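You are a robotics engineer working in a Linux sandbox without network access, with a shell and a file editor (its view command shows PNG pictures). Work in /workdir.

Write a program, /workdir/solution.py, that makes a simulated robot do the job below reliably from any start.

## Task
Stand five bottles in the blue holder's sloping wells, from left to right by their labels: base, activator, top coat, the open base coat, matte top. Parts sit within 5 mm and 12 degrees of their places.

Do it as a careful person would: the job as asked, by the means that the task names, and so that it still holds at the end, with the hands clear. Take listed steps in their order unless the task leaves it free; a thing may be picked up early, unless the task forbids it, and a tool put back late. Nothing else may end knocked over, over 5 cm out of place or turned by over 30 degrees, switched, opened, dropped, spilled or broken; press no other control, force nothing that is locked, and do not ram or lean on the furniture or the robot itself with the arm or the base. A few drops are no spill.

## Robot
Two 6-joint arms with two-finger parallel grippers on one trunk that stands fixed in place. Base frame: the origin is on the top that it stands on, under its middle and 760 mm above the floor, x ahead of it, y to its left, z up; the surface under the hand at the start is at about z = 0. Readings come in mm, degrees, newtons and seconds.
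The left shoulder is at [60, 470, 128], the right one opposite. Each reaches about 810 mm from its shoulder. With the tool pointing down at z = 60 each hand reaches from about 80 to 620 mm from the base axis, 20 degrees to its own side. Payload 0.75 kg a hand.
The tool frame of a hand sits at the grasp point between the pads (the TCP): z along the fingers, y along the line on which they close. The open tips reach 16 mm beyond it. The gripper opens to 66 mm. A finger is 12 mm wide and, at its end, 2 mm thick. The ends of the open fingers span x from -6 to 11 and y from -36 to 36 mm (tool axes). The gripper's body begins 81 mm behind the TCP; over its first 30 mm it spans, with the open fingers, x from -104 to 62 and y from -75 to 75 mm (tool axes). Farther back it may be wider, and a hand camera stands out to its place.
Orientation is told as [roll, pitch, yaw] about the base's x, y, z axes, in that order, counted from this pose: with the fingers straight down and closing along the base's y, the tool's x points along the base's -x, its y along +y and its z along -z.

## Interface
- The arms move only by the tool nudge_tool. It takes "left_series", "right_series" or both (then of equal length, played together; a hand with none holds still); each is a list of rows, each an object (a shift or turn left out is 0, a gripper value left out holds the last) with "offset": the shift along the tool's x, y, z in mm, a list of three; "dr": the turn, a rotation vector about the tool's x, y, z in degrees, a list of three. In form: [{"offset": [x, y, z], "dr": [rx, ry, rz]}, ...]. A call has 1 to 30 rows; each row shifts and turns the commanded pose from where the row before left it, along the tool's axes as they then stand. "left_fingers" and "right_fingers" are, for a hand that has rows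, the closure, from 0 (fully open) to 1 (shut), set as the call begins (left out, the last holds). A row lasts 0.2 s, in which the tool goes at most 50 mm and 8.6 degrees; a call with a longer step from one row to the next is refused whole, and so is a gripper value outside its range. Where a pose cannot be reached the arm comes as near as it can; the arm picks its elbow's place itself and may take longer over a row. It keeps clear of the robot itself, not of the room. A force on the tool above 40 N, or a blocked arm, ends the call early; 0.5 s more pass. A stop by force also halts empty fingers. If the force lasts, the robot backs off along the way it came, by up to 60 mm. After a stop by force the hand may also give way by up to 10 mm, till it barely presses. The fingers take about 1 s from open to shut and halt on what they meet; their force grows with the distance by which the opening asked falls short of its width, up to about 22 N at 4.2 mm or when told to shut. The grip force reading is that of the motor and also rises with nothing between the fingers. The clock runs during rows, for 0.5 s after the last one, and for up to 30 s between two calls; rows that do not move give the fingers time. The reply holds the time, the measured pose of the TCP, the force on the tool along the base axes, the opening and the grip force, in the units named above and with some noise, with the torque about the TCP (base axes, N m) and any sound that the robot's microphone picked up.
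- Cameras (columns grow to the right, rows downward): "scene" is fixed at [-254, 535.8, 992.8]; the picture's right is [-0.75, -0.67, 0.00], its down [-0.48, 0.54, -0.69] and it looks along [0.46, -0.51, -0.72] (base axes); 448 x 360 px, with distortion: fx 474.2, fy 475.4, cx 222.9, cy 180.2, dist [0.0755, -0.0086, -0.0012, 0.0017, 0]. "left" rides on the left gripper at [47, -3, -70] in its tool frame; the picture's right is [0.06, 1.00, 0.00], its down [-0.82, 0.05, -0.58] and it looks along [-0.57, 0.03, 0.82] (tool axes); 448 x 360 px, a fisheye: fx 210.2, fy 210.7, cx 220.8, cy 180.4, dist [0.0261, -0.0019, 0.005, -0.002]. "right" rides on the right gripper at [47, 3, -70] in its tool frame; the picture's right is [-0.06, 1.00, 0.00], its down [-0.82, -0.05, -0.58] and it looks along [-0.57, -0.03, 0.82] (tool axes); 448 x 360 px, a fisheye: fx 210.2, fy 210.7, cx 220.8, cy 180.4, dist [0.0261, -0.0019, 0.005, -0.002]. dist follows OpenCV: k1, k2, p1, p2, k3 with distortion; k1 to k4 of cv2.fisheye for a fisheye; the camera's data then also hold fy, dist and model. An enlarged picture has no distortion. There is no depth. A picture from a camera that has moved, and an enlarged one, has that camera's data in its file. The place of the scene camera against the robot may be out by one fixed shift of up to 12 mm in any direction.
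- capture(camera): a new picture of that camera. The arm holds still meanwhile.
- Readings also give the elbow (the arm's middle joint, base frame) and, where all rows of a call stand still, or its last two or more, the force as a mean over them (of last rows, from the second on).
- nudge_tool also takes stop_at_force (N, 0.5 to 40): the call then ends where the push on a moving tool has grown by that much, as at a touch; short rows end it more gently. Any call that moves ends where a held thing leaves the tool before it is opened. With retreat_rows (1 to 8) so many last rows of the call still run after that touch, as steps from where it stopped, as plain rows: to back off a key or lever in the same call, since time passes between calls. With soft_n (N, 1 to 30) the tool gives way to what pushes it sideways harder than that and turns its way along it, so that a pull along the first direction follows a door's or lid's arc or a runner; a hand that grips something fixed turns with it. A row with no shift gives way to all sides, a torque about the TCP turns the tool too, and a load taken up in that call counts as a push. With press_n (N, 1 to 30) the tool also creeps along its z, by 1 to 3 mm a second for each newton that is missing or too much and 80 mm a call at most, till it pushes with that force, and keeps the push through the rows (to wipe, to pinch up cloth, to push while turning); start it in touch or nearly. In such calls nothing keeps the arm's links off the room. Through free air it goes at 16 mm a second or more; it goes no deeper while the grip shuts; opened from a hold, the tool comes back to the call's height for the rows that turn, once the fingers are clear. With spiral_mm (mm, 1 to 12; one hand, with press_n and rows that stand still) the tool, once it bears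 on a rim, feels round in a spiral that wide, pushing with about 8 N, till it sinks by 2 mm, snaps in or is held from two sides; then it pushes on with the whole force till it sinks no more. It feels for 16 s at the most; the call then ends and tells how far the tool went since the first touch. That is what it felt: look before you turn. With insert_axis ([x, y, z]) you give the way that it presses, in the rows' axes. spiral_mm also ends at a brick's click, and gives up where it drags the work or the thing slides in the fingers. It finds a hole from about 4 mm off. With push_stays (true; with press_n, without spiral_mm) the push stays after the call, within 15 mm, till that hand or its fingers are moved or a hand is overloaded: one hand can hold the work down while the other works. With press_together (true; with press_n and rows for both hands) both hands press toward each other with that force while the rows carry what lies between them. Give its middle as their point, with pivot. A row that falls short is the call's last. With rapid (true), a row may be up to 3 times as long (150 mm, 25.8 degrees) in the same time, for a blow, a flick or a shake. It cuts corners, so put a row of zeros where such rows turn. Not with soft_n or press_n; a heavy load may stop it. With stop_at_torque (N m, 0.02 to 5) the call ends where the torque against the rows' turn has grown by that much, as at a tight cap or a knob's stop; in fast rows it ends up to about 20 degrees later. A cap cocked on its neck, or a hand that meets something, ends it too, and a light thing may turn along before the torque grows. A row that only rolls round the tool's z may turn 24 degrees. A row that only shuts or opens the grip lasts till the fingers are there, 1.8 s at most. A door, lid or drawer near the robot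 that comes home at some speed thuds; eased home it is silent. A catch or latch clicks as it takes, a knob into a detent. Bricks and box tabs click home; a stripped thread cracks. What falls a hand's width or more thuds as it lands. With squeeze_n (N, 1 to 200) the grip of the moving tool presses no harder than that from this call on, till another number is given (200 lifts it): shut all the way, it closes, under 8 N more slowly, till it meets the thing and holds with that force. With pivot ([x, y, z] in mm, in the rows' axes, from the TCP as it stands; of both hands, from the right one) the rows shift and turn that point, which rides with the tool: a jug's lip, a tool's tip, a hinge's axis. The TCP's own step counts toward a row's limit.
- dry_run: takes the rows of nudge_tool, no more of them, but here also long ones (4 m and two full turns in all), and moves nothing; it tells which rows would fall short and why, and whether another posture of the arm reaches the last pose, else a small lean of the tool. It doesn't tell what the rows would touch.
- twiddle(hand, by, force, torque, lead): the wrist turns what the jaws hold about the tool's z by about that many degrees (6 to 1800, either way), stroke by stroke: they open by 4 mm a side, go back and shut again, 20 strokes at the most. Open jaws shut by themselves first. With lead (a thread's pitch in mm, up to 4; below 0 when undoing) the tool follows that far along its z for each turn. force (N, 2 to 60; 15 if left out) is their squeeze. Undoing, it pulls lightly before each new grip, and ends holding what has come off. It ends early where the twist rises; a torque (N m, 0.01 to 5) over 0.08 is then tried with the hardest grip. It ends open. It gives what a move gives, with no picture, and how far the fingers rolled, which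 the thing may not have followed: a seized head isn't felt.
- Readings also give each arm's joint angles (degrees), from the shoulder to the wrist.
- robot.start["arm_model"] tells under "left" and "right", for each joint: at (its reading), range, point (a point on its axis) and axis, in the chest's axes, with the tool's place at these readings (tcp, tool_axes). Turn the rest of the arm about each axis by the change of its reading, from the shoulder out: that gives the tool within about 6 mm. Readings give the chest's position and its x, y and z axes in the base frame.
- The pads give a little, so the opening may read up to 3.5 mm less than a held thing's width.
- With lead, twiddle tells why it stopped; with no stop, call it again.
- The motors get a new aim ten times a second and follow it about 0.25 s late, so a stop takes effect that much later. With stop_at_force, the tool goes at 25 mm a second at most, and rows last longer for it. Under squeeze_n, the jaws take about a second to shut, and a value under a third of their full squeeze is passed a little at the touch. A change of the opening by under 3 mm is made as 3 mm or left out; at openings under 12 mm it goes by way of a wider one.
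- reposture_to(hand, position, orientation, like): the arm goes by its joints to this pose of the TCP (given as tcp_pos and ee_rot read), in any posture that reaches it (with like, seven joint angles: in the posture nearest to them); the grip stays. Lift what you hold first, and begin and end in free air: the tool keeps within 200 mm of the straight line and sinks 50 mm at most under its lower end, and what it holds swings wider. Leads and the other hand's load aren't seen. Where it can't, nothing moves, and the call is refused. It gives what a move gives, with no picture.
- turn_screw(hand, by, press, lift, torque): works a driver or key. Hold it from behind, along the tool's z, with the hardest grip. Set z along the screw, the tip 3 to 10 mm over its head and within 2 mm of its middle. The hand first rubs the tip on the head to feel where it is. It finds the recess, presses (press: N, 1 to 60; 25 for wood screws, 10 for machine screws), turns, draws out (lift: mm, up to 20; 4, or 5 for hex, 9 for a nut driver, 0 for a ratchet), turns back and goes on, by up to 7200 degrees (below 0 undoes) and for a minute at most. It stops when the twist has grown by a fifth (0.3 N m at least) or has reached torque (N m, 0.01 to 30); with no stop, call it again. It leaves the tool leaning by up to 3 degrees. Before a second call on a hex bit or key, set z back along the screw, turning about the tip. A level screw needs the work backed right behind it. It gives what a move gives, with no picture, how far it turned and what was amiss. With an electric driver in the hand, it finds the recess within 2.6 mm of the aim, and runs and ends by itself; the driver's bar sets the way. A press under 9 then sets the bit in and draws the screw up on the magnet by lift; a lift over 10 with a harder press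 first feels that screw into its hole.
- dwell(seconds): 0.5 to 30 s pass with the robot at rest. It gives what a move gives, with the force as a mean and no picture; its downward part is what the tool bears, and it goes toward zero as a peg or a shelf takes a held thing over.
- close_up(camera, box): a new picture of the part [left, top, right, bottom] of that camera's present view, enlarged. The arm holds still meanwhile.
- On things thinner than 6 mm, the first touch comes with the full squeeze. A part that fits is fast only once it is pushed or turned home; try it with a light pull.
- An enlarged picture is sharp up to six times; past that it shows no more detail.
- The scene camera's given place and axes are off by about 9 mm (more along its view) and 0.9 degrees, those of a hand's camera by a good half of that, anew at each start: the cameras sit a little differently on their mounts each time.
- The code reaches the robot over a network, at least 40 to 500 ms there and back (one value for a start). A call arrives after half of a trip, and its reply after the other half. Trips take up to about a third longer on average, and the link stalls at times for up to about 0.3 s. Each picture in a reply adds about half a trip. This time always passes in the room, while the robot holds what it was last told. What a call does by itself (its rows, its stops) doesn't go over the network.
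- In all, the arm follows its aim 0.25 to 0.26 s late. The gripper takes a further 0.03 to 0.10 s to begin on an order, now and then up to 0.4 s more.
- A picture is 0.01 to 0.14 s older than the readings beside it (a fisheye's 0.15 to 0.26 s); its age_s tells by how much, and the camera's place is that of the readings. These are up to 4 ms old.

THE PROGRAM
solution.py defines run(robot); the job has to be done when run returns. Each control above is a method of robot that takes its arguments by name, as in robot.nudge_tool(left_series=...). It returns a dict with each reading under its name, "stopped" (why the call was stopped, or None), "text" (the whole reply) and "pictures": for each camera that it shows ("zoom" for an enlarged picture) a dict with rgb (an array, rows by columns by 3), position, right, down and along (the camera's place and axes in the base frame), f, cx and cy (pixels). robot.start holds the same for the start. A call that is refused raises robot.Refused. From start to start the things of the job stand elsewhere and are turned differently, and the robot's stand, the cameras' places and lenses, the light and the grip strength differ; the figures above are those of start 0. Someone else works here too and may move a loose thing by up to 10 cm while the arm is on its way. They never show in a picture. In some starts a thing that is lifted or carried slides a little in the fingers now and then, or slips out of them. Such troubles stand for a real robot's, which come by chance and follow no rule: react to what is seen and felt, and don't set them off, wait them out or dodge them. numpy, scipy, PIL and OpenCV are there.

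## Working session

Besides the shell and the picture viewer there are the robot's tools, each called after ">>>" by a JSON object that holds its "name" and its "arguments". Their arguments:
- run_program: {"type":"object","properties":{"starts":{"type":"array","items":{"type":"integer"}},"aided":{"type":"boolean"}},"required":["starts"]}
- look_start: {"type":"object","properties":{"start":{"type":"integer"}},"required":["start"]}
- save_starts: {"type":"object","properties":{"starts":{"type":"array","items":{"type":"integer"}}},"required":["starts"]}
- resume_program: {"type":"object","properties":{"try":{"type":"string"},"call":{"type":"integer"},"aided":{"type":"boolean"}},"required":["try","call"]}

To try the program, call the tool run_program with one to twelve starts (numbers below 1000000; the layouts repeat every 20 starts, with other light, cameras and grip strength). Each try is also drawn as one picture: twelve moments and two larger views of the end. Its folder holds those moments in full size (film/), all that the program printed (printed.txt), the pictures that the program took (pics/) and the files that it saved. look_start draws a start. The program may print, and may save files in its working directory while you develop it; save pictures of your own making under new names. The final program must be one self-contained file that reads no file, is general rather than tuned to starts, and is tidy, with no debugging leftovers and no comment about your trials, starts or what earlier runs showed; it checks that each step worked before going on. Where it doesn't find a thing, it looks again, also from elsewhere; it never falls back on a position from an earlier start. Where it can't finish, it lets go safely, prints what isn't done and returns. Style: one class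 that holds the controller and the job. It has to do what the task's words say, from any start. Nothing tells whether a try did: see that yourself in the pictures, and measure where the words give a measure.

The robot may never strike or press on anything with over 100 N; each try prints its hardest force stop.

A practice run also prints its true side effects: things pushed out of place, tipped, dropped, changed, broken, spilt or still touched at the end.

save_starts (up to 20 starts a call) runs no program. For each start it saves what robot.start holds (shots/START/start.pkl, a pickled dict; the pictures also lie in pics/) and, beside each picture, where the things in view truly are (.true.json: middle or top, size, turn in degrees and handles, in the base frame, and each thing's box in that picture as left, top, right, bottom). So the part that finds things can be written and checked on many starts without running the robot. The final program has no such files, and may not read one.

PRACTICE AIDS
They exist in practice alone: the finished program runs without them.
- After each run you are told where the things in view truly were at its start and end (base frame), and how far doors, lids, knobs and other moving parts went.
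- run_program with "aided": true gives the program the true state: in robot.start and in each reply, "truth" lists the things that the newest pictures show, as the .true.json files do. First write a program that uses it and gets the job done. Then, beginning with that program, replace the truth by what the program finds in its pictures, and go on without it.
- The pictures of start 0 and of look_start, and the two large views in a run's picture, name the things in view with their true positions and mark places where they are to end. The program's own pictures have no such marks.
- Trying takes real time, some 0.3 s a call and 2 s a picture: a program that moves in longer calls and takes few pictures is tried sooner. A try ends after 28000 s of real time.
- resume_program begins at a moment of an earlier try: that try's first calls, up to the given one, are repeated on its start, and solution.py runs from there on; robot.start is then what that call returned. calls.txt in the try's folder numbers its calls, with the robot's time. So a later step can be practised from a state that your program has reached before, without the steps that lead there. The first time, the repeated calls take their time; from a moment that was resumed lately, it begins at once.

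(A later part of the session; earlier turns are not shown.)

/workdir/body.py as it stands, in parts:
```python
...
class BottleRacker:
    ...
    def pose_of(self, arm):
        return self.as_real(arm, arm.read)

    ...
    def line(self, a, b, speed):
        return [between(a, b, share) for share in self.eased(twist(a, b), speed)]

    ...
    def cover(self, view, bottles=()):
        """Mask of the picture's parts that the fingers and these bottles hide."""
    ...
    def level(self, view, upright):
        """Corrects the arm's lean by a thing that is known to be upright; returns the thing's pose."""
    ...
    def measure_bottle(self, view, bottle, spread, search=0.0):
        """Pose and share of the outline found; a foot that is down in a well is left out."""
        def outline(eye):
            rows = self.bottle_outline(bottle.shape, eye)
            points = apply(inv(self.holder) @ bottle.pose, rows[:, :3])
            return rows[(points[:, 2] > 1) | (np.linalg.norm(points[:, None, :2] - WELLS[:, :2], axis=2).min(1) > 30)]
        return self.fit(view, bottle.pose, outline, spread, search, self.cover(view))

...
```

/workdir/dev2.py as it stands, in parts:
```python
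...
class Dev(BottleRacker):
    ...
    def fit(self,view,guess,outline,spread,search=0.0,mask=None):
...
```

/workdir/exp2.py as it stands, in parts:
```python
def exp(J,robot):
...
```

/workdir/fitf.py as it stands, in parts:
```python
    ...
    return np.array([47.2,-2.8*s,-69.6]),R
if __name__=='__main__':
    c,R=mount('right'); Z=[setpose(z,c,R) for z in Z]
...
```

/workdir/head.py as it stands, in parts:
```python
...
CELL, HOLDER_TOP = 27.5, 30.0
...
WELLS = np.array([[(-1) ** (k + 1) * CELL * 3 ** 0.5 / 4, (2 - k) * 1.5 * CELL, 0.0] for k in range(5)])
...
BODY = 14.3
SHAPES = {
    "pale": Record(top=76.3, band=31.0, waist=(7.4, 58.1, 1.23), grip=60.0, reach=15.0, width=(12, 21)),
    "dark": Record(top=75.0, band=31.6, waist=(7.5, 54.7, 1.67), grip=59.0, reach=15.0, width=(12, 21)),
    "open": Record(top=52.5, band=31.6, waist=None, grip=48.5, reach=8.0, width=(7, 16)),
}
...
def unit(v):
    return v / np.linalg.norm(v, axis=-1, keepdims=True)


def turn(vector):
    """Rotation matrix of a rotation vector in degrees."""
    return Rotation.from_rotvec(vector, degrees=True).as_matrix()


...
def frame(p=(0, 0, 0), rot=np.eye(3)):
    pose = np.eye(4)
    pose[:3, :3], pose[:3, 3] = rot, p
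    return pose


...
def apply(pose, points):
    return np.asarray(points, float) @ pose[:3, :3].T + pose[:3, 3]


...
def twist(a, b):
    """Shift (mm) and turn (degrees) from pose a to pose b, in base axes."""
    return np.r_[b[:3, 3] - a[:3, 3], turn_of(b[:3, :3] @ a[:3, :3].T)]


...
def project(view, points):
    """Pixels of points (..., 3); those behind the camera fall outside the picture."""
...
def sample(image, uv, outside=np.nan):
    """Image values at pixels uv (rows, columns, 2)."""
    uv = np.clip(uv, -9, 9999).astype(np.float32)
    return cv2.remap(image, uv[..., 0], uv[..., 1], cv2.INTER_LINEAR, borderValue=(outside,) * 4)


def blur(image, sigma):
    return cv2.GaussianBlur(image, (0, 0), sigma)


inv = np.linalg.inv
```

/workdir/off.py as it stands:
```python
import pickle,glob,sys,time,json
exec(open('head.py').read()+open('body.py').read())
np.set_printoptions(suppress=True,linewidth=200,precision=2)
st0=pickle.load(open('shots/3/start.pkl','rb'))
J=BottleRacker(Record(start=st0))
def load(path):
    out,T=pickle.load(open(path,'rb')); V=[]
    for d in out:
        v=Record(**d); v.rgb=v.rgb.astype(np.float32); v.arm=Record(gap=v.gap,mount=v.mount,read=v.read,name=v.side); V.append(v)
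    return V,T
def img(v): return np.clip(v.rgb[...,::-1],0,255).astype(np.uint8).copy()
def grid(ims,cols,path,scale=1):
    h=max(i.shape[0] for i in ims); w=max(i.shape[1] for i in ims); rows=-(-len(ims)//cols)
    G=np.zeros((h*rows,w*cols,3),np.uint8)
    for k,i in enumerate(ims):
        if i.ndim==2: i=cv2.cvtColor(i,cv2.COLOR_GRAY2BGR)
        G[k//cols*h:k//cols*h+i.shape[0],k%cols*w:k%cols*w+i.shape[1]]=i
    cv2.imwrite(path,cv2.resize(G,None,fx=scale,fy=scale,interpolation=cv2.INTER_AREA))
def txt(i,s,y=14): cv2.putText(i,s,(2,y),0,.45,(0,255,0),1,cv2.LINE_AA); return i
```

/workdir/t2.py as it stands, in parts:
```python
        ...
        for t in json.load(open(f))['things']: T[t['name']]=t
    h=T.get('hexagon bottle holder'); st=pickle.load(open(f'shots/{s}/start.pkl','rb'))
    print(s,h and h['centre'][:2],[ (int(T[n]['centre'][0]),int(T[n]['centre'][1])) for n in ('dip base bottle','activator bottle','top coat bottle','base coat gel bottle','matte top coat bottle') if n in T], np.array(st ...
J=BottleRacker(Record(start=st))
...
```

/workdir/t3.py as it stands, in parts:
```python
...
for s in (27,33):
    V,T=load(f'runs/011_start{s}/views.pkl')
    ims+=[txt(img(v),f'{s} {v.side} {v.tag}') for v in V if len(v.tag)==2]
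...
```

View /workdir/v/a.png

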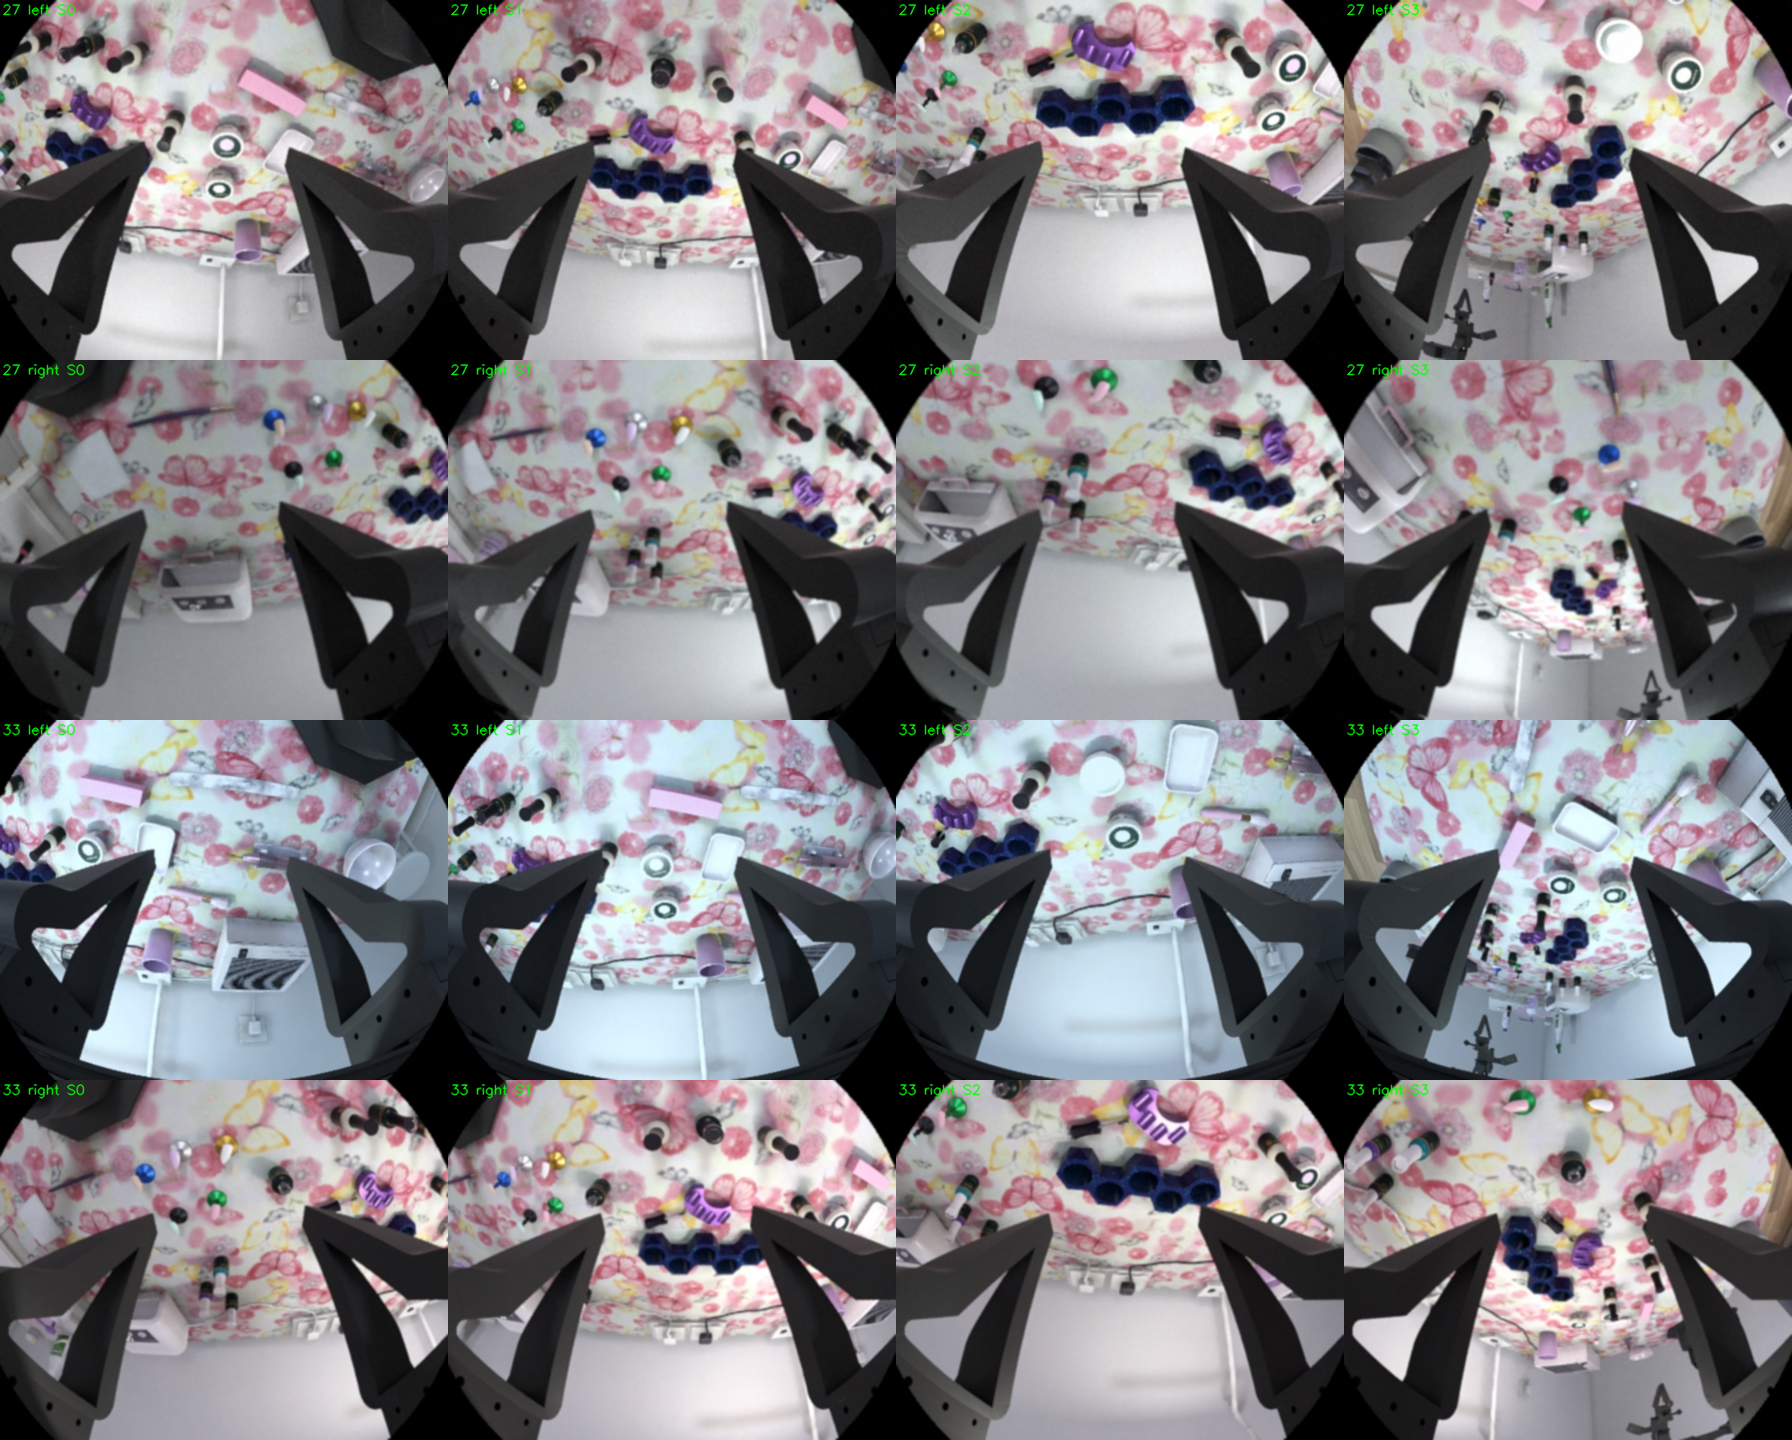

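```bash
cd /workdir && cat > t4.py <<'E'
exec(open('off.py').read())
J.holder=frame([412,0,930])
KIND={'dip base bottle':'pale','activator bottle':'pale','top coat bottle':'pale','base coat gel bottle':'open','matte top coat bottle':'dark'}
res=[];ims=[]
for s in (27,33,24,39,37,21):
    V,T=load(f'runs/011_start{s}/views.pkl')
    for v in V:
        nm=v.tag[3:]
        if not nm or 'holder' in nm: continue
        c=np.array([*T[nm]['centre'][:2],0.]); e=v.pose[:3,3]-c
        out=[]
        for k in SHAPES:
            b=Record(shape=SHAPES[k],pose=frame(c)); out.append(J.measure_bottle(v,b,(10,3),25))
        k=list(SHAPES).index(KIND.get(nm,'open'))
        el=np.degrees(np.arctan2(e[2]-25,np.hypot(*e[:2]))); az=(np.degrees(np.arctan2(-e[1],-e[0]))-T[nm]['yaw']-90+180)%360-180
        if s in(27,33) or out[k][1]<.6 or 'ink' in nm: print(s,v.side,v.tag[:18].ljust(18),'d %.0f el %.0f off %.0f'%(np.linalg.norm(e),el,az),np.array([o[1] for o in out]),(out[k][0][:3,3]-c).round(), '' if np.argmax([o[1] for o in out])==k else '<<<')
        res.append((s,nm,v,out[k][0],out[k][1],el,az))
pickle.dump(res,open('closeups.pkl','wb'))
def unwrap(v,pose):
    eye=apply(inv(pose),v.pose[:3,3]); f=np.arctan2(eye[1],eye[0])
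    a=f+np.arange(-20,20.01,.125)/BODY; h=np.arange(36,0,-.125)
    P=np.stack(np.broadcast_arrays(BODY*np.cos(a)[None],BODY*np.sin(a)[None],h[:,None]),-1)
    return sample(v.rgb,project(v,apply(pose,P)),0)
for s,nm,v,pose,sh,el,az in res:
    if abs(az)<32 and el<55 and sh>.55 or 'ink' in nm and s==27: ims.append(txt(np.clip(unwrap(v,pose)[...,::-1]*1.5,0,255).astype(np.uint8),f'{s} {nm[:12]} el{el:.0f} off{az:.0f}',280))
print(len(ims)); grid(ims[:24],6,'v/a.png',.85)
E
python3 t4.py
```

```text
27 left S1 dip base bottle d 291 el 72 off -6 [0.78 0.43 0.33] [15. 13. -2.] 
27 left S1 activator bottl d 304 el 64 off -62 [0.81 0.59 0.27] [15. 11. -9.] 
27 left S1 top coat bottle d 340 el 52 off 7 [0.99 0.99 0.99] [16. 13.  4.] 
27 left S1 base coat gel b d 349 el 50 off -52 [0.48 0.75 0.96] [14. 11. -6.] 
27 left S1 matte top coat  d 285 el 77 off -19 [0.51 0.61 0.49] [14. 12. -2.] 
27 left S3 dip base bottle d 311 el 52 off -147 [0.8  0.79 0.84] [-1.  8. -9.] <<<
27 left S3 top coat bottle d 284 el 61 off -92 [0.89 0.76 0.82] [ 1.  7. -7.] 
27 left S3 base coat gel b d 481 el 29 off -82 [0.45 0.69 0.84] [ -4.  10. -16.] 
27 right S1 dip base bottle d 421 el 40 off 32 [0.74 0.42 0.43] [ 4. 14.  5.] 
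27 right S1 activator bottl d 321 el 60 off 72 [0.92 0.8  0.84] [-3. 11.  2.] 
27 right S1 top coat bottle d 490 el 33 off 37 [0.82 0.74 0.83] [7. 8. 8.] <<<
27 right S1 base coat gel b d 314 el 63 off 38 [0.5  0.68 0.86] [-7.  8. -2.] 
27 right S1 matte top coat  d 374 el 47 off 70 [0.78 0.89 0.94] [ 1. 14.  2.] <<<
33 left S1 dip base bottle d 329 el 58 off -108 [0.91 0.72 0.74] [ 27. -17.  -3.] 
33 left S1 activator bottl d 411 el 42 off -80 [0.34 0.29 0.39] [20. 27. 22.] <<<
33 left S1 top coat bottle d 334 el 57 off -52 [0.92 0.77 0.83] [23. -7.  4.] 
33 left S1 base coat gel b d 495 el 33 off -71 [0.18 0.21 0.23] [-17.  -4. -19.] 
33 left S1 matte top coat  d 372 el 48 off -106 [0.46 0.25 0.53] [16. 23. 23.] <<<
33 left S3 top coat bottle d 408 el 38 off -105 [0.77 0.8  0.83] [30. -2. -5.] <<<
33 right S1 dip base bottle d 303 el 65 off 27 [0.8  0.67 0.64] [ 3. 19.  4.] 
33 right S1 activator bottl d 285 el 77 off -33 [0.54 0.46 0.14] [ 0. 17.  4.] 
33 right S1 top coat bottle d 364 el 47 off 26 [0.93 0.92 0.92] [ 5. 18. 10.] 
33 right S1 base coat gel b d 329 el 55 off -45 [0.57 0.76 0.94] [-0. 16. -6.] 
33 right S1 matte top coat  d 283 el 79 off 4 [0.51 0.57 0.76] [ 1. 16.  1.] <<<
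33 right S3 top coat bottle d 475 el 30 off 58 [0.83 0.72 0.78] [18. 15.  8.] 
33 right S3 base coat gel b d 273 el 67 off 76 [0.32 0.58 0.67] [ 9. 14. -2.] 
24 right S1 activator bottl d 282 el 77 off -4 [0.59 0.23 0.28] [ 5. 23.  5.] 
24 right S3 top coat bottle d 504 el 27 off 62 [0.24 0.16 0.18] [27.  5.  9.] 
39 left S3 dip base bottle d 442 el 32 off -132 [0.29 0.82 0.43] [ 28. -19.   9.] <<<
39 right S1 matte top coat  d 286 el 78 off -2 [0.49 0.58 0.76] [-8. 16.  9.] <<<
37 left S1 base coat gel b d 412 el 39 off -64 [0.2  0.22 0.22] [-19.  20. -22.] 
21 left S1 base coat gel b d 411 el 39 off -65 [0.25 0.32 0.39] [ 10. -35.  -5.] 
6
```

View /workdir/v/a.png

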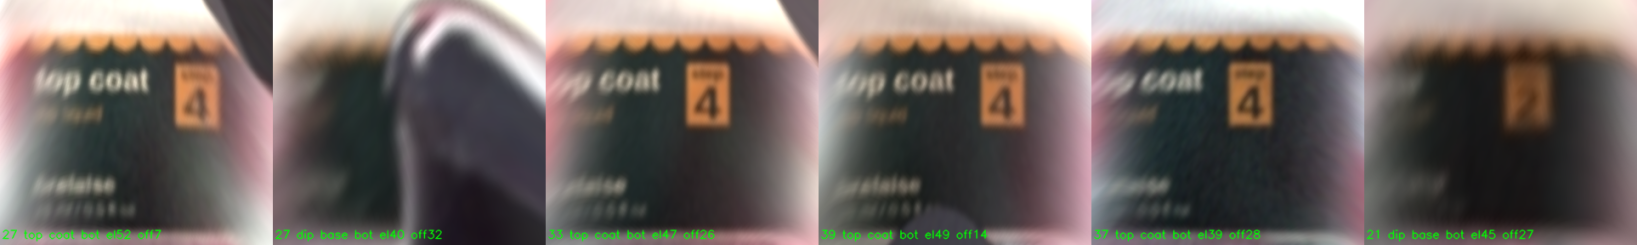

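```bash
cd /workdir && grep -l dry_run runs/*/solution.py; grep -h -i -m6 "short\|would" runs/00[1-7]*/printed.txt | cut -c1-420 | head -14; python3 - <<'E'
exec(open('off.py').read())
import PIL; from PIL import ImageFont,features
print(PIL.__version__,features.check('freetype2'),ImageFont.load_default(40))
L=J.arms[0]
print(apply(inv(L.tool),L.pivots))
E
```

```text
runs/003_start0/solution.py
{'stopped': None, 'text': 'left hand would fall short: row 1 (row 1: joint 5 at its end (1 is at the shoulder); short by 875.0 mm and 0.0 degrees; no clear posture reaches the last pose from here)', 'left hand would fall short': 'row 1 (row 1: joint 5 at its end (1 is at the shoulder); short by 875.0 mm and 0.0 degrees; no clear posture reaches the last pose from here)'}
12.3.0 True <PIL.ImageFont.FreeTypeFont object at 0x7fba466dcd70>
[[ 265.14  329.49  166.57]
 [ 265.49  330.05  118.58]
 [ 186.07  231.91 -160.07]
 [  61.9    77.3  -186.47]
 [  -0.09    0.05 -199.72]
 [  -0.03    0.02  -95.01]]
```

```bash
cd /workdir && cat > t5.py <<'E'
exec(open('off.py').read()+open('dev2.py').read().split('def run')[0]+open('exp2.py').read())
import io,contextlib
class Replay:
    def __init__(s,path): s.L=pickle.load(open(path,'rb')); s.start=s.L[0][2]; s.log=[s.L[0]]; s.Refused=Exception
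    def __getattr__(s,n):
        def g(**k):
            e=s.L[len(s.log)]; assert e[0]==n,(e[0],n); s.log.append(e); return e[2]
        return g
res=[]
class H(BottleRacker):
    def measure_bottle(self,v,b,spread,search=0.):
        p,sh=super().measure_bottle(v,b,spread,search)
        if search in (25,6):
            nm=[k for k,x in self.bottles.items() if x is b][0]
            w=Record(**vars(v)); w.arm=Record(gap=v.arm.gap,mount=v.arm.mount)
            res.append((S,nm,w,p,sh,search))
        return p,sh
for S in (23,43,63,83,103,123,143,163):
    r=Replay(f'runs/010_start{S}/log.pkl')
    with contextlib.redirect_stdout(io.StringIO()): exp(H(r),r)
pickle.dump(res,open('near.pkl','wb'))
def unwrap(v,pose):
    eye=apply(inv(pose),v.pose[:3,3]); f=np.arctan2(eye[1],eye[0])
    a=f+np.arange(-19,19.01,.125)/BODY; h=np.arange(33,15,-.125)
    P=np.stack(np.broadcast_arrays(BODY*np.cos(a)[None],BODY*np.sin(a)[None],h[:,None]),-1)
    return sample(v.rgb,project(v,apply(pose,P)),0)
ims=[txt(np.clip(unwrap(v,p)[...,::-1]*1.5,0,255).astype(np.uint8),f'{s} {nm[:12]} {sh:.2f}',138) for s,nm,v,p,sh,se in res if se==25]
grid(ims[:30],5,'v/a.png',1)
E
python3 t5.py
```

```text
(no output)
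```

View /workdir/v/a.png

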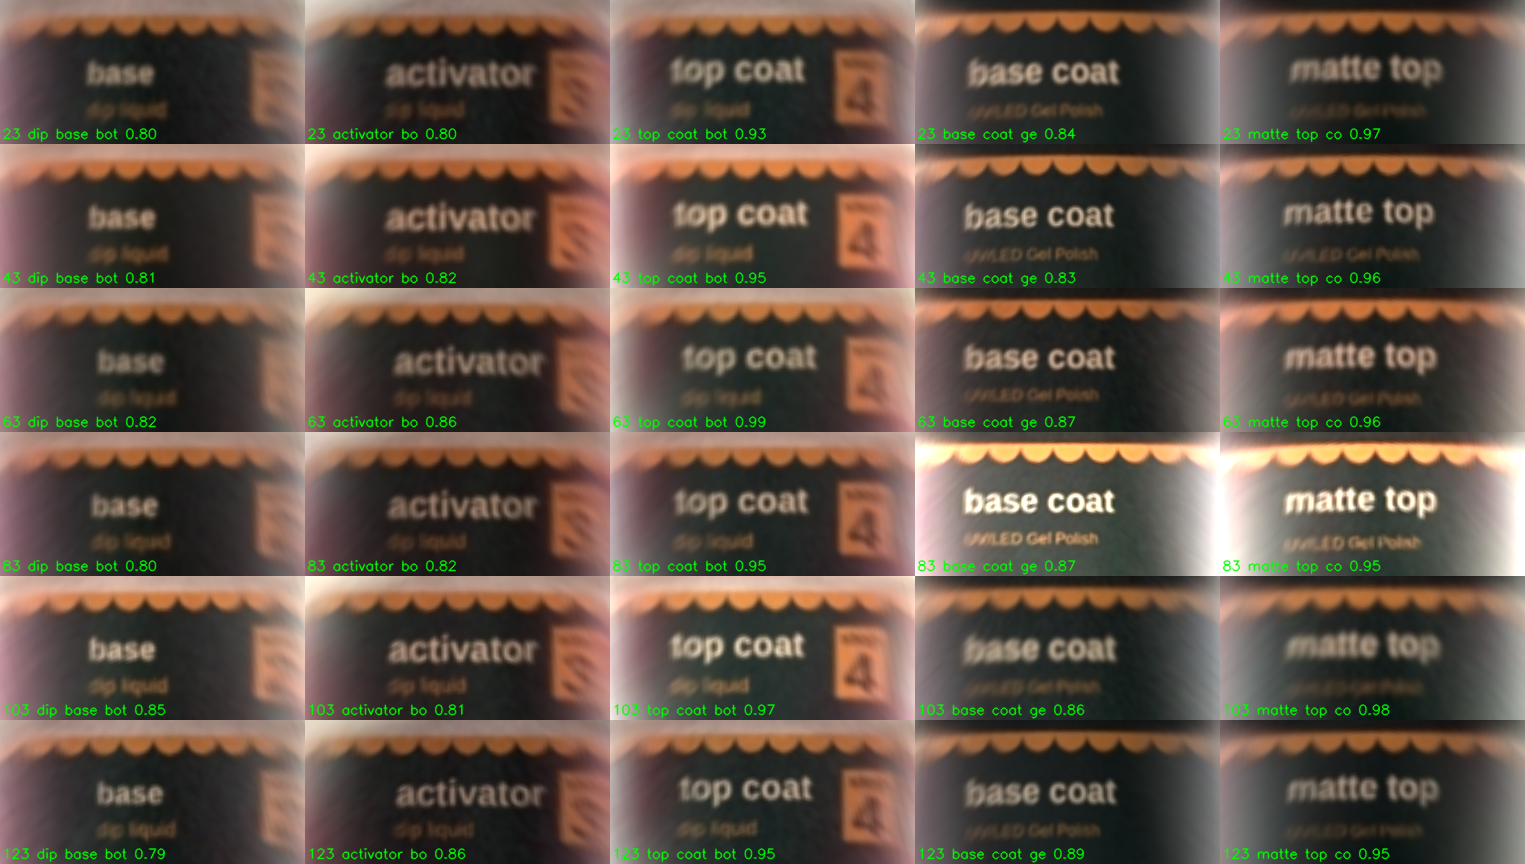

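```bash
cd /workdir && cat > t6.py <<'E'
exec(open('off.py').read())
from PIL import Image,ImageDraw,ImageFont
res=pickle.load(open('near.pkl','rb'))
W={'base':8.4,'activator':18.8,'top coat':16.7,'base coat':18.9,'matte top':18.9}
N=dict(zip(['dip base bottle','activator bottle','top coat bottle','base coat gel bottle','matte top coat bottle'],W))
PX=6
def bp(i,a=.22,b=.9): return blur(i,a*PX)-blur(i,b*PX)
def tmpl(word,stroke=2,H=2.85,sig=.3):
    font=ImageFont.load_default(100); l,t,r,b=font.getbbox(word,anchor='ls',stroke_width=stroke)
    asc=-font.getbbox('b',anchor='ls')[1]
    sx=W[word]/(r-l); sy=H/asc  # mm per px
    w,h=W[word]+3,H+2.6
    im=Image.new('L',(int(w/sx),int(h/sy))); ImageDraw.Draw(im).text((1.5/sx-l,(H+1.1)/sy),word,255,font,anchor='ls',stroke_width=stroke)
    return bp(cv2.resize(np.float32(im),(int(w*PX),int(h*PX)),interpolation=cv2.INTER_AREA),sig)
def strip(v,pose):
    eye=apply(inv(pose),v.pose[:3,3]); f=np.arctan2(eye[1],eye[0])
    a=f+np.arange(-20,20.01,1/PX)/BODY; h=np.arange(28.6,19.4,-1/PX)
    P=np.stack(np.broadcast_arrays(BODY*np.cos(a)[None],BODY*np.sin(a)[None],h[:,None]),-1)
    return bp(sample(v.rgb[...,1],project(v,apply(pose,P)),0))
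def scores(s,TT): return np.array([cv2.matchTemplate(s,t,cv2.TM_CCOEFF_NORMED).max() for t in TT])
if __name__=='__main__':
  S=[(list(W).index(N[nm]),strip(v,p)) for s,nm,v,p,sh,se in res]
  for kw in (dict(),dict(stroke=1),dict(stroke=3),dict(stroke=4),dict(H=2.6),dict(H=3.1),dict(sig=.4)):
    TT=[tmpl(w,**kw) for w in W]
    M=[(k,scores(s,TT)) for k,s in S]
    print(kw)
    print('  own min',np.array([min(m[k] for j,m in M if j==k) for k in range(5)]),'mean',np.array([np.mean([m[k] for j,m in M if j==k]) for k in range(5)]),'other max',np.array([max(m[k] for j,m in M if j!=k) for k in range(5)]))
  TT=[tmpl(w) for w in W]; M=[(k,scores(s,TT)) for k,s in S]
  for k in range(5): print(np.max([m for j,m in M if j==k],0))
  n=lambda i:np.clip(128+i/i.std()*45,0,255).astype(np.uint8)
  grid([n(t) for t in TT]+[n(s) for k,s in S[:10:2]],5,'v/a.png',1.3)
E
python3 t6.py
```

```text
{}
  own min [0.89 0.88 0.88 0.86 0.82] mean [0.91 0.91 0.9  0.89 0.9 ] other max [0.8  0.62 0.71 0.71 0.55]
{'stroke': 1}
  own min [0.89 0.87 0.87 0.85 0.81] mean [0.91 0.91 0.9  0.9  0.9 ] other max [0.79 0.59 0.68 0.71 0.55]
{'stroke': 3}
  own min [0.89 0.89 0.88 0.85 0.83] mean [0.9  0.91 0.9  0.88 0.9 ] other max [0.81 0.64 0.72 0.71 0.56]
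{'stroke': 4}
  own min [0.88 0.88 0.88 0.82 0.84] mean [0.89 0.9  0.88 0.86 0.89] other max [0.82 0.67 0.74 0.71 0.58]
{'H': 2.6}
  own min [0.9  0.86 0.86 0.84 0.81] mean [0.92 0.88 0.88 0.88 0.88] other max [0.77 0.61 0.71 0.69 0.54]
{'H': 3.1}
  own min [0.83 0.91 0.86 0.84 0.83] mean [0.85 0.93 0.89 0.86 0.89] other max [0.81 0.6  0.68 0.71 0.55]
{'sig': 0.4}
  own min [0.89 0.86 0.87 0.83 0.85] mean [0.92 0.89 0.89 0.88 0.9 ] other max [0.83 0.66 0.75 0.72 0.61]
[0.92 0.46 0.48 0.59 0.46]
[0.6  0.92 0.52 0.59 0.55]
[0.77 0.54 0.92 0.71 0.52]
[0.8  0.6  0.71 0.92 0.53]
[0.66 0.62 0.6  0.56 0.95]
```

View /workdir/v/a.png

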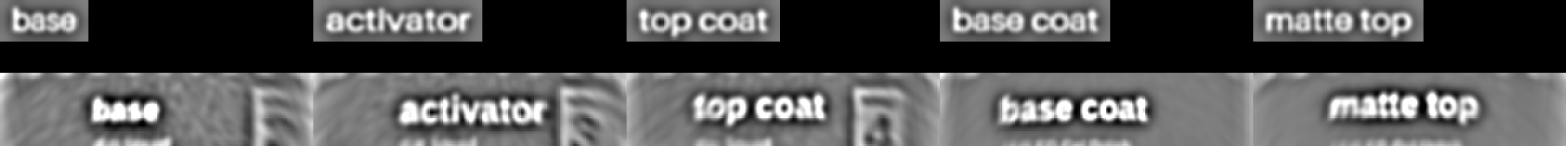

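```bash
cd /workdir && cat > t7.py <<'E'
exec(open('off.py').read())
from PIL import Image,ImageDraw,ImageFont
res=pickle.load(open('near.pkl','rb')); far=pickle.load(open('closeups.pkl','rb'))
W={'base':(8.4,2.65),'activator':(18.8,3.05),'top coat':(16.7,2.85),'base coat':(18.9,2.85),'matte top':(18.9,2.85)}
N=dict(zip(['dip base bottle','activator bottle','top coat bottle','base coat gel bottle','matte top coat bottle'],W))
PX=6
def run(a,b,sig,m,bx=None):
    def bp(i,a): return blur(i,a*PX)-cv2.GaussianBlur(i,(0,0),(bx or b)*PX,sigmaY=b*PX)
    def tmpl(word):
        font=ImageFont.load_default(100); l,t,r,_=font.getbbox(word,anchor='ls',stroke_width=2)
        sx=W[word][0]/(r-l); sy=W[word][1]/74
        w,h=19+2*m,5.2
        im=Image.new('L',(int(w/sx),int(h/sy))); ImageDraw.Draw(im).text((m/sx-l,3.8/sy),word,255,font,anchor='ls',stroke_width=2)
        return bp(cv2.resize(np.float32(im),(int(w*PX),int(h*PX)),interpolation=cv2.INTER_AREA),sig)
    def strip(v,pose):
        eye=apply(inv(pose),v.pose[:3,3]); f=np.arctan2(eye[1],eye[0])
        t=f+np.arange(-20,20.01,1/PX)/BODY; h=np.arange(28.6,19.4,-1/PX)
        P=np.stack(np.broadcast_arrays(BODY*np.cos(t)[None],BODY*np.sin(t)[None],h[:,None]),-1)
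        return bp(sample(v.rgb[...,1],project(v,apply(pose,P)),0),a)
    TT=[tmpl(w) for w in W]
    sc=lambda s:np.array([cv2.matchTemplate(s,t,cv2.TM_CCOEFF_NORMED).max() for t in TT])
    M=[(list(W).index(N[nm]),sc(strip(v,p))) for s,nm,v,p,sh,se in res]
    F=[(list(W).index(N[nm]),sc(strip(v,p)),az,el) for s,nm,v,p,sh,el,az in far if sh>.55]
    print((a,b,sig,m,bx),'own min',np.array([min(m[k] for j,m in M if j==k) for k in range(5)]),'other max',np.array([max(m[k] for j,m in M if j!=k) for k in range(5)]),'far other',np.array([max(m[k] for j,m,_,_ in F if j!=k) for k in range(5)]))
    return F
if __name__=='__main__':
  for args in ((.22,.9,.3,2),(.22,.6,.3,2),(.22,.45,.3,2),(.25,.6,.35,2),(.25,.6,.35,3),(.25,.45,.33,2),(.3,.5,.38,2),(.3,.5,.38,1.5)): F=run(*args)
  for j,m,az,el in sorted(F,key=lambda f:f[2]):
    if -60<az<30 and el<65: print(j,'%.0f %.0f'%(az,el),m)
E
python3 t7.py
```

```text
(0.22, 0.9, 0.3, 2, None) own min [0.88 0.91 0.87 0.86 0.83] other max [0.75 0.6  0.69 0.72 0.56] far other [0.64 0.51 0.62 0.66 0.52]
(0.22, 0.6, 0.3, 2, None) own min [0.81 0.88 0.84 0.81 0.75] other max [0.66 0.52 0.62 0.67 0.48] far other [0.5  0.4  0.51 0.57 0.52]
(0.22, 0.45, 0.3, 2, None) own min [0.76 0.86 0.83 0.78 0.71] other max [0.59 0.49 0.6  0.64 0.5 ] far other [0.44 0.4  0.47 0.52 0.51]
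(0.25, 0.6, 0.35, 2, None) own min [0.83 0.89 0.86 0.83 0.79] other max [0.68 0.54 0.64 0.68 0.48] far other [0.54 0.4  0.54 0.59 0.53]
(0.25, 0.6, 0.35, 3, None) own min [0.82 0.88 0.85 0.83 0.79] other max [0.65 0.54 0.64 0.68 0.47] far other [0.53 0.4  0.52 0.59 0.52]
(0.25, 0.45, 0.33, 2, None) own min [0.77 0.86 0.84 0.79 0.72] other max [0.61 0.5  0.61 0.65 0.49] far other [0.45 0.4  0.48 0.53 0.52]
(0.3, 0.5, 0.38, 2, None) own min [0.81 0.88 0.85 0.82 0.76] other max [0.66 0.52 0.62 0.67 0.48] far other [0.5  0.39 0.52 0.57 0.53]
(0.3, 0.5, 0.38, 1.5, None) own min [0.81 0.89 0.86 0.81 0.76] other max [0.68 0.52 0.63 0.67 0.49] far other [0.53 0.39 0.53 0.57 0.56]
3 -52 50 [0.51 0.36 0.34 0.62 0.37]
2 -52 57 [0.3  0.35 0.35 0.31 0.53]
1 -50 49 [0.23 0.57 0.29 0.33 0.36]
3 -45 55 [0.5  0.36 0.33 0.62 0.37]
2 -38 57 [0.29 0.39 0.78 0.46 0.56]
3 -36 55 [0.46 0.36 0.47 0.65 0.37]
2 -25 56 [0.35 0.35 0.73 0.47 0.49]
3 -24 59 [0.41 0.36 0.53 0.7  0.35]
2 -18 57 [0.37 0.36 0.79 0.51 0.38]
3 -10 63 [0.53 0.3  0.44 0.59 0.33]
3 -10 62 [0.44 0.34 0.52 0.68 0.33]
2 7 52 [0.5  0.36 0.73 0.57 0.37]
2 14 49 [0.46 0.36 0.64 0.32 0.31]
0 14 60 [0.49 0.21 0.22 0.32 0.21]
2 26 47 [0.42 0.32 0.25 0.3  0.29]
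0 27 45 [0.21 0.17 0.18 0.2  0.2 ]
2 28 39 [0.43 0.31 0.25 0.3  0.29]
```

```bash
cd /workdir && cat > t8.py <<'E'
exec(open('off.py').read())
class K(BottleRacker):
    def tones(self, view, bottles=()):
        """How black and how blue each pixel is (0 to 1) against the cloth; NaN where it is hidden."""
        hidden = self.cover(view, bottles) > 0
        rows, columns = np.indices(hidden.shape)
        hidden |= np.hypot(columns - view.cx, rows - view.cy) > 1.08 * view.fx
        rgb = (view.rgb + 4) / np.median(view.rgb[~hidden], 0)
        blue = np.clip((rgb[..., 2] / rgb[..., :2].mean(2) - 1.35) / 0.35, 0, 1) * (rgb[..., 0] < 0.45)
        black = np.clip((0.6 - rgb.max(2)) / 0.22, 0, 1) * (1 - blur(blue, 1.0))
        return [np.where(hidden, np.nan, tone).astype(np.float32) for tone in (black, blue)]

    @staticmethod
    def places(view, tone, height, pitch):
        """Points of the work area, at this height, that show the tone."""
        grid = np.stack(np.meshgrid(np.arange(90, 560, pitch), np.arange(-420, 420, pitch), [height]), -1)[:, :, 0]
        return grid[sample(tone, project(view, grid)) > 0.4]

    def spot_holder(self, view):
        blue = self.tones(view)[1]
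        places = self.places(view, blur(np.nan_to_num(blue), 4), HOLDER_TOP, 4)
        corners = np.array([turn(a * Z) @ Y * (CELL - 5) for a in range(0, 360, 60)])
        points = (WELLS[:, None] + corners).reshape(-1, 3)
        points = np.r_[points, points - 24 * Z]
        best, guess = 0.0, None
        for yaw in range(-75, 76, 5) if len(places) else ():
            seen = sample(blur(blue,1), project(view, places[:, None] + points @ turn(yaw * Z).T))
            score = np.nan_to_num(seen, nan=0.4).mean(1)
            if score.max() > best:
                best, guess = score.max(), frame(places[score.argmax()], turn(yaw * Z))
        return guess, best

    def spot_bottles(self, view, bottles):
        black = self.tones(view, bottles)[0]
        feet = self.places(view, black, 14, 3) - 14 * Z
        if not len(feet): return None,0
        toward = unit((view.pose[:3, 3] - feet) * [1, 1, 0])[:, None]
        across = np.cross(Z, toward)
        def score(points, hidden):
            a, r, h = np.array(points, float).T[..., None]
            p = feet[:, None] + r * (np.cos(np.radians(a)) * toward + np.sin(np.radians(a)) * across) + h * Z
            return np.nan_to_num(sample(black, project(view, p)), nan=hidden).mean(1)
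        s = (score([(a, 13, h) for a in (-55, -28, 0, 28, 55) for h in (6, 12, 18, 25)], 0.3)
             - score([(a, 20, h) for a in (-90, 90) for h in (4, 14, 24, 30)] + [(a, 21, 0) for a in (-50, -25, 0, 25, 50)], 0.3))
        return feet[s.argmax()], s.max()
NM=['dip base bottle','activator bottle','top coat bottle','base coat gel bottle','matte top coat bottle']
ims=[]
for s in (27,33,24,39,37,21):
    V,T=load(f'runs/011_start{s}/views.pkl'); J=K(Record(start=st0)); A={a.name:a for a in J.arms}
    hc=np.array([*T['hexagon bottle holder']['centre'][:2],30])
    for side in A:
        a=A[side]
        def use(v):
            a.read,a.gap,a.mount=v.read,v.gap,v.mount; v.arm=a; v.pose=J.pose_of(a)@a.mount; return v
        W={v.tag:v for v in V if v.side==side}
        t=time.time(); out=[J.spot_holder(use(W[f'S{k}'])) for k in range(4)]
        print(s,side,'holder',[('%.2f'%sc,None if g is None else twist(frame(hc),g)[[0,1,5]].round().astype(int).tolist()) for g,sc in out],'%.1fs'%(time.time()-t))
        if 'S2 hexagon bottle holder' in W and out[2][0] is not None:
            J.holder=out[2][0]; v=use(W['S2 hexagon bottle holder']); p,sh=J.fit(v,J.holder,J.holder_outline,(8,3),15,J.cover(v)); J.holder=J.level(v,p)
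            print('   fit %.2f'%sh,twist(frame(hc),J.holder).round(1),a.lean)
        for k in range(4):
            v=use(W[f'S{k}']); found=[]; line=[]
            for _ in range(12):
                f,sc=J.spot_bottles(v,found)
                if sc<.5: break
                found.append(Record(pose=frame(f),shape=SHAPES['pale']))
                n=min(T,key=lambda n:np.hypot(*(T[n]['centre'][:2]-f[:2]))-(12 if n in NM else 0)); d=np.hypot(*(T[n]['centre'][:2]-f[:2]))
                line.append(f"{sc:.2f} {'#'+str(NM.index(n)) if n in NM else n[:9]}:{d:.0f}")
            print('    ',k,' | '.join(line))
            if s in (33,37) and k in (1,2):
                bl,bu=J.tones(v); i=np.dstack([np.nan_to_num(bu,nan=.3),np.nan_to_num(bl,nan=.3),np.nan_to_num(bl,nan=.3)])*200+img(v)*.2; ims.append(i.astype(np.uint8))
grid(ims,4,'v/a.png',.9)
E
python3 t8.py
```

```text
27 left holder [('0.51', [-6, -32, 5]), ('0.81', [14, 8, -5]), ('0.86', [10, 8, 0]), ('0.76', [-2, 4, 0])] 0.4s
   fit 0.98 [ 7.9  2.1  0.3 -0.  -0.  -0.2] [-2.1  -1.07  0.  ]
     0 0.98 #4:10 | 0.95 teal marb:9 | 0.72 teal marb:111 | 0.67 base coat:14 | 0.58 #0:44 | 0.57 buffing b:120 | 0.56 #2:37 | 0.52 teal marb:79
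     1 0.99 #3:9 | 0.96 #4:13 | 0.70 black-sta:12 | 0.68 #2:5 | 0.62 base coat:14 | 0.60 #1:30 | 0.58 #0:43
     2 1.00 teal marb:6 | 0.98 #3:7 | 0.76 base coat:18 | 0.64 black-sta:5 | 0.62 lilac pow:51 | 0.50 #2:5
     3 0.96 teal marb:93 | 0.92 teal marb:62 | 0.83 teal marb:13 | 0.82 #3:6 | 0.63 #2:49 | 0.60 #4:30 | 0.55 base coat:5 | 0.52 #0:8
27 right holder [('0.74', [18, 16, -5]), ('0.40', [-18, 36, -10]), ('0.84', [2, 8, -5]), ('0.81', [30, 40, -5])] 0.4s
   fit 0.90 [10.8 -4.1 -0.7  0.  -0.  -2.5] [-3.83  0.82  0.  ]
     0 0.93 #3:9 | 0.89 black-sta:6 | 0.59 base coat:27 | 0.55 nail art :103
     1 0.97 teal marb:12 | 0.93 #4:13 | 0.91 #3:9 | 0.84 black tip:7 | 0.79 teal marb:91 | 0.76 #2:16 | 0.75 base coat:21 | 0.58 #1:35 | 0.56 teal marb:121 | 0.52 #1:5
     2 0.97 teal marb:81 | 0.94 black tip:4 | 0.94 teal marb:115 | 0.92 teal marb:7 | 0.86 #3:18 | 0.73 base coat:18 | 0.68 #2:13
     3 0.90 black-sta:4 | 0.90 teal marb:9 | 0.65 #3:18
33 left holder [('0.57', [38, 16, 0]), ('0.23', [-74, -16, 40]), ('0.71', [30, -32, 5]), ('0.79', [38, 8, 5])] 0.3s
     0 0.90 #2:39 | 0.56 emery boa:101 | 0.79 emery boa:105 | 0.51 hexagon b:143
     1 0.99 #3:56 | 0.92 #4:38 | 0.60 #4:63 | 0.57 #0:24 | 0.55 #3:30 | 0.54 emery boa:97
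     2 0.68 #2:82 | 0.60 base coat:66 | 0.50 #2:22
     3 0.92 black-sta:233 | 0.84 #2:26 | 0.80 black-sta:178 | 0.80 #3:52 | 0.64 #1:41
33 right holder [('0.35', [14, 124, -30]), ('0.77', [2, 24, 0]), ('0.86', [2, 16, 0]), ('0.86', [18, 16, 0])] 0.4s
   fit 0.97 [ 0.1  6.9  3.9 -0.  -0.  -0.3] [-1.74  2.48  0.  ]
     0 1.00 black-sta:181 | 0.99 black-sta:235 | 0.96 black-sta:122 | 0.91 black-sta:1 | 0.88 #3:14 | 0.75 #4:13 | 0.54 silver ti:102 | 0.52 #4:28
     1 1.00 #4:11 | 0.96 #3:4 | 0.83 base coat:19 | 0.80 black-sta:5 | 0.78 #2:9 | 0.75 #1:25 | 0.62 #0:56
     2 1.00 black-sta:123 | 0.94 #2:7 | 0.88 base coat:14 | 0.80 black-sta:228 | 0.64 #3:18
     3 0.97 black-sta:232 | 0.96 black-sta:119 | 0.94 #3:11 | 0.86 black-sta:178 | 0.81 #2:18 | 0.74 emery boa:61 | 0.67 base coat:19 | 0.64 #1:12 | 0.58 #0:15
24 left holder [('0.84', [-10, -10, 0]), ('0.37', [-42, -62, 40]), ('0.89', [-6, -6, 0]), ('0.85', [-10, -6, 0])] 0.4s
   fit 0.95 [-6.1 -6.3  2.1  0.   0.  -1.9] [-0.04 -0.11  0.  ]
     0 0.90 #2:10 | 0.72 #0:9 | 0.57 emery boa:90
     1 1.00 #3:16 | 1.00 teal marb:21 | 0.98 #4:13 | 0.77 base coat:27 | 0.66 #0:41 | 0.60 #2:8 | 0.58 #1:62 | 0.57 emery boa:67 | 0.50 #1:13
     2 0.99 teal marb:17 | 0.83 teal marb:70 | 0.73 teal marb:90 | 0.70 base coat:21 | 0.54 #2:29
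     3 0.99 teal marb:104 | 0.98 teal marb:28 | 0.93 #3:23 | 0.91 teal marb:88 | 0.82 #2:11 | 0.63 base coat:24
24 right holder [('0.59', [42, 70, -10]), ('0.68', [22, 2, -10]), ('0.83', [18, 18, -5]), ('0.92', [38, 2, -5])] 0.4s
   fit 0.99 [ 3.1  3.2  5.1 -0.  -0.  -4.1] [-1.28  4.38  0.  ]
     0 0.99 teal marb:18 | 0.91 #3:16 | 0.89 black tip:9 | 0.87 teal marb:100 | 0.67 #4:21 | 0.62 #1:21 | 0.60 base coat:34 | 0.56 blue tip :121 | 0.53 teal marb:127
     1 1.00 teal marb:116 | 0.96 #3:5 | 0.95 #2:20 | 0.94 #0:19 | 0.92 #4:15 | 0.89 black tip:18 | 0.86 base coat:28 | 0.75 #1:29
     2 1.00 teal marb:12 | 0.99 #2:20 | 0.86 base coat:11 | 0.82 #3:5 | 0.54 teal marb:93 | 0.53 black tip:17
     3 0.99 #3:12 | 0.98 teal marb:90 | 0.98 teal marb:22 | 0.94 teal marb:116 | 0.85 #2:49 | 0.76 #0:43 | 0.67 base coat:42
39 left holder [('0.80', [46, -16, 10]), ('0.27', [-74, 24, -15]), ('0.83', [22, -16, 5]), ('0.90', [50, -32, 5])] 0.3s
   fit 0.91 [19.9 10.  -0.6  0.  -0.   5.3] [4.3  2.02 0.  ]
     0 0.89 #2:23
     1 0.99 #3:36 | 0.94 #4:25 | 0.65 #2:11 | 0.62 #0:14 | 0.57 base coat:31
     2 0.89 black-sta:163 | 0.72 #2:54 | 0.71 base coat:34
     3 0.93 black-sta:237 | 0.82 #2:22 | 0.79 #3:58 | 0.77 green-sta:180 | 0.75 #0:30 | 0.58 silver ti:26 | 0.55 #3:21 | 0.54 #4:43 | 0.52 hexagon b:28
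39 right holder [('0.65', [2, 24, 0]), ('0.69', [-14, 28, -5]), ('0.84', [-10, 12, 0]), ('0.89', [10, 28, 0])] 0.4s
   fit 0.98 [-2.1  3.6  0.  -0.  -0.  -0.1] [-3.22  0.92  0.  ]
     0 0.99 black-sta:225 | 0.99 black-sta:169 | 0.95 black-sta:117 | 0.89 #3:6 | 0.87 black tip:6 | 0.75 base coat:8 | 0.67 #4:8 | 0.57 #4:37 | 0.55 silver ti:105
     1 1.00 #4:9 | 0.97 #3:3 | 0.77 #2:6 | 0.77 black tip:13 | 0.74 base coat:12 | 0.67 #1:23 | 0.59 #0:34
     2 0.99 black-sta:116 | 0.98 #2:4 | 0.96 black-sta:220 | 0.80 base coat:14 | 0.69 #3:8
     3 0.99 black-sta:181 | 0.98 black-sta:234 | 0.97 black-sta:123 | 0.96 #3:16 | 0.87 #2:14 | 0.74 #1:8 | 0.69 #0:13 | 0.62 base coat:9Traceback (most recent call last):
  File "/workdir/t8.py", line 50, in <module>
    hc=np.array([*T['hexagon bottle holder']['centre'][:2],30])
                  ~^^^^^^^^^^^^^^^^^^^^^^^^^
KeyError: 'hexagon bottle holder'
```

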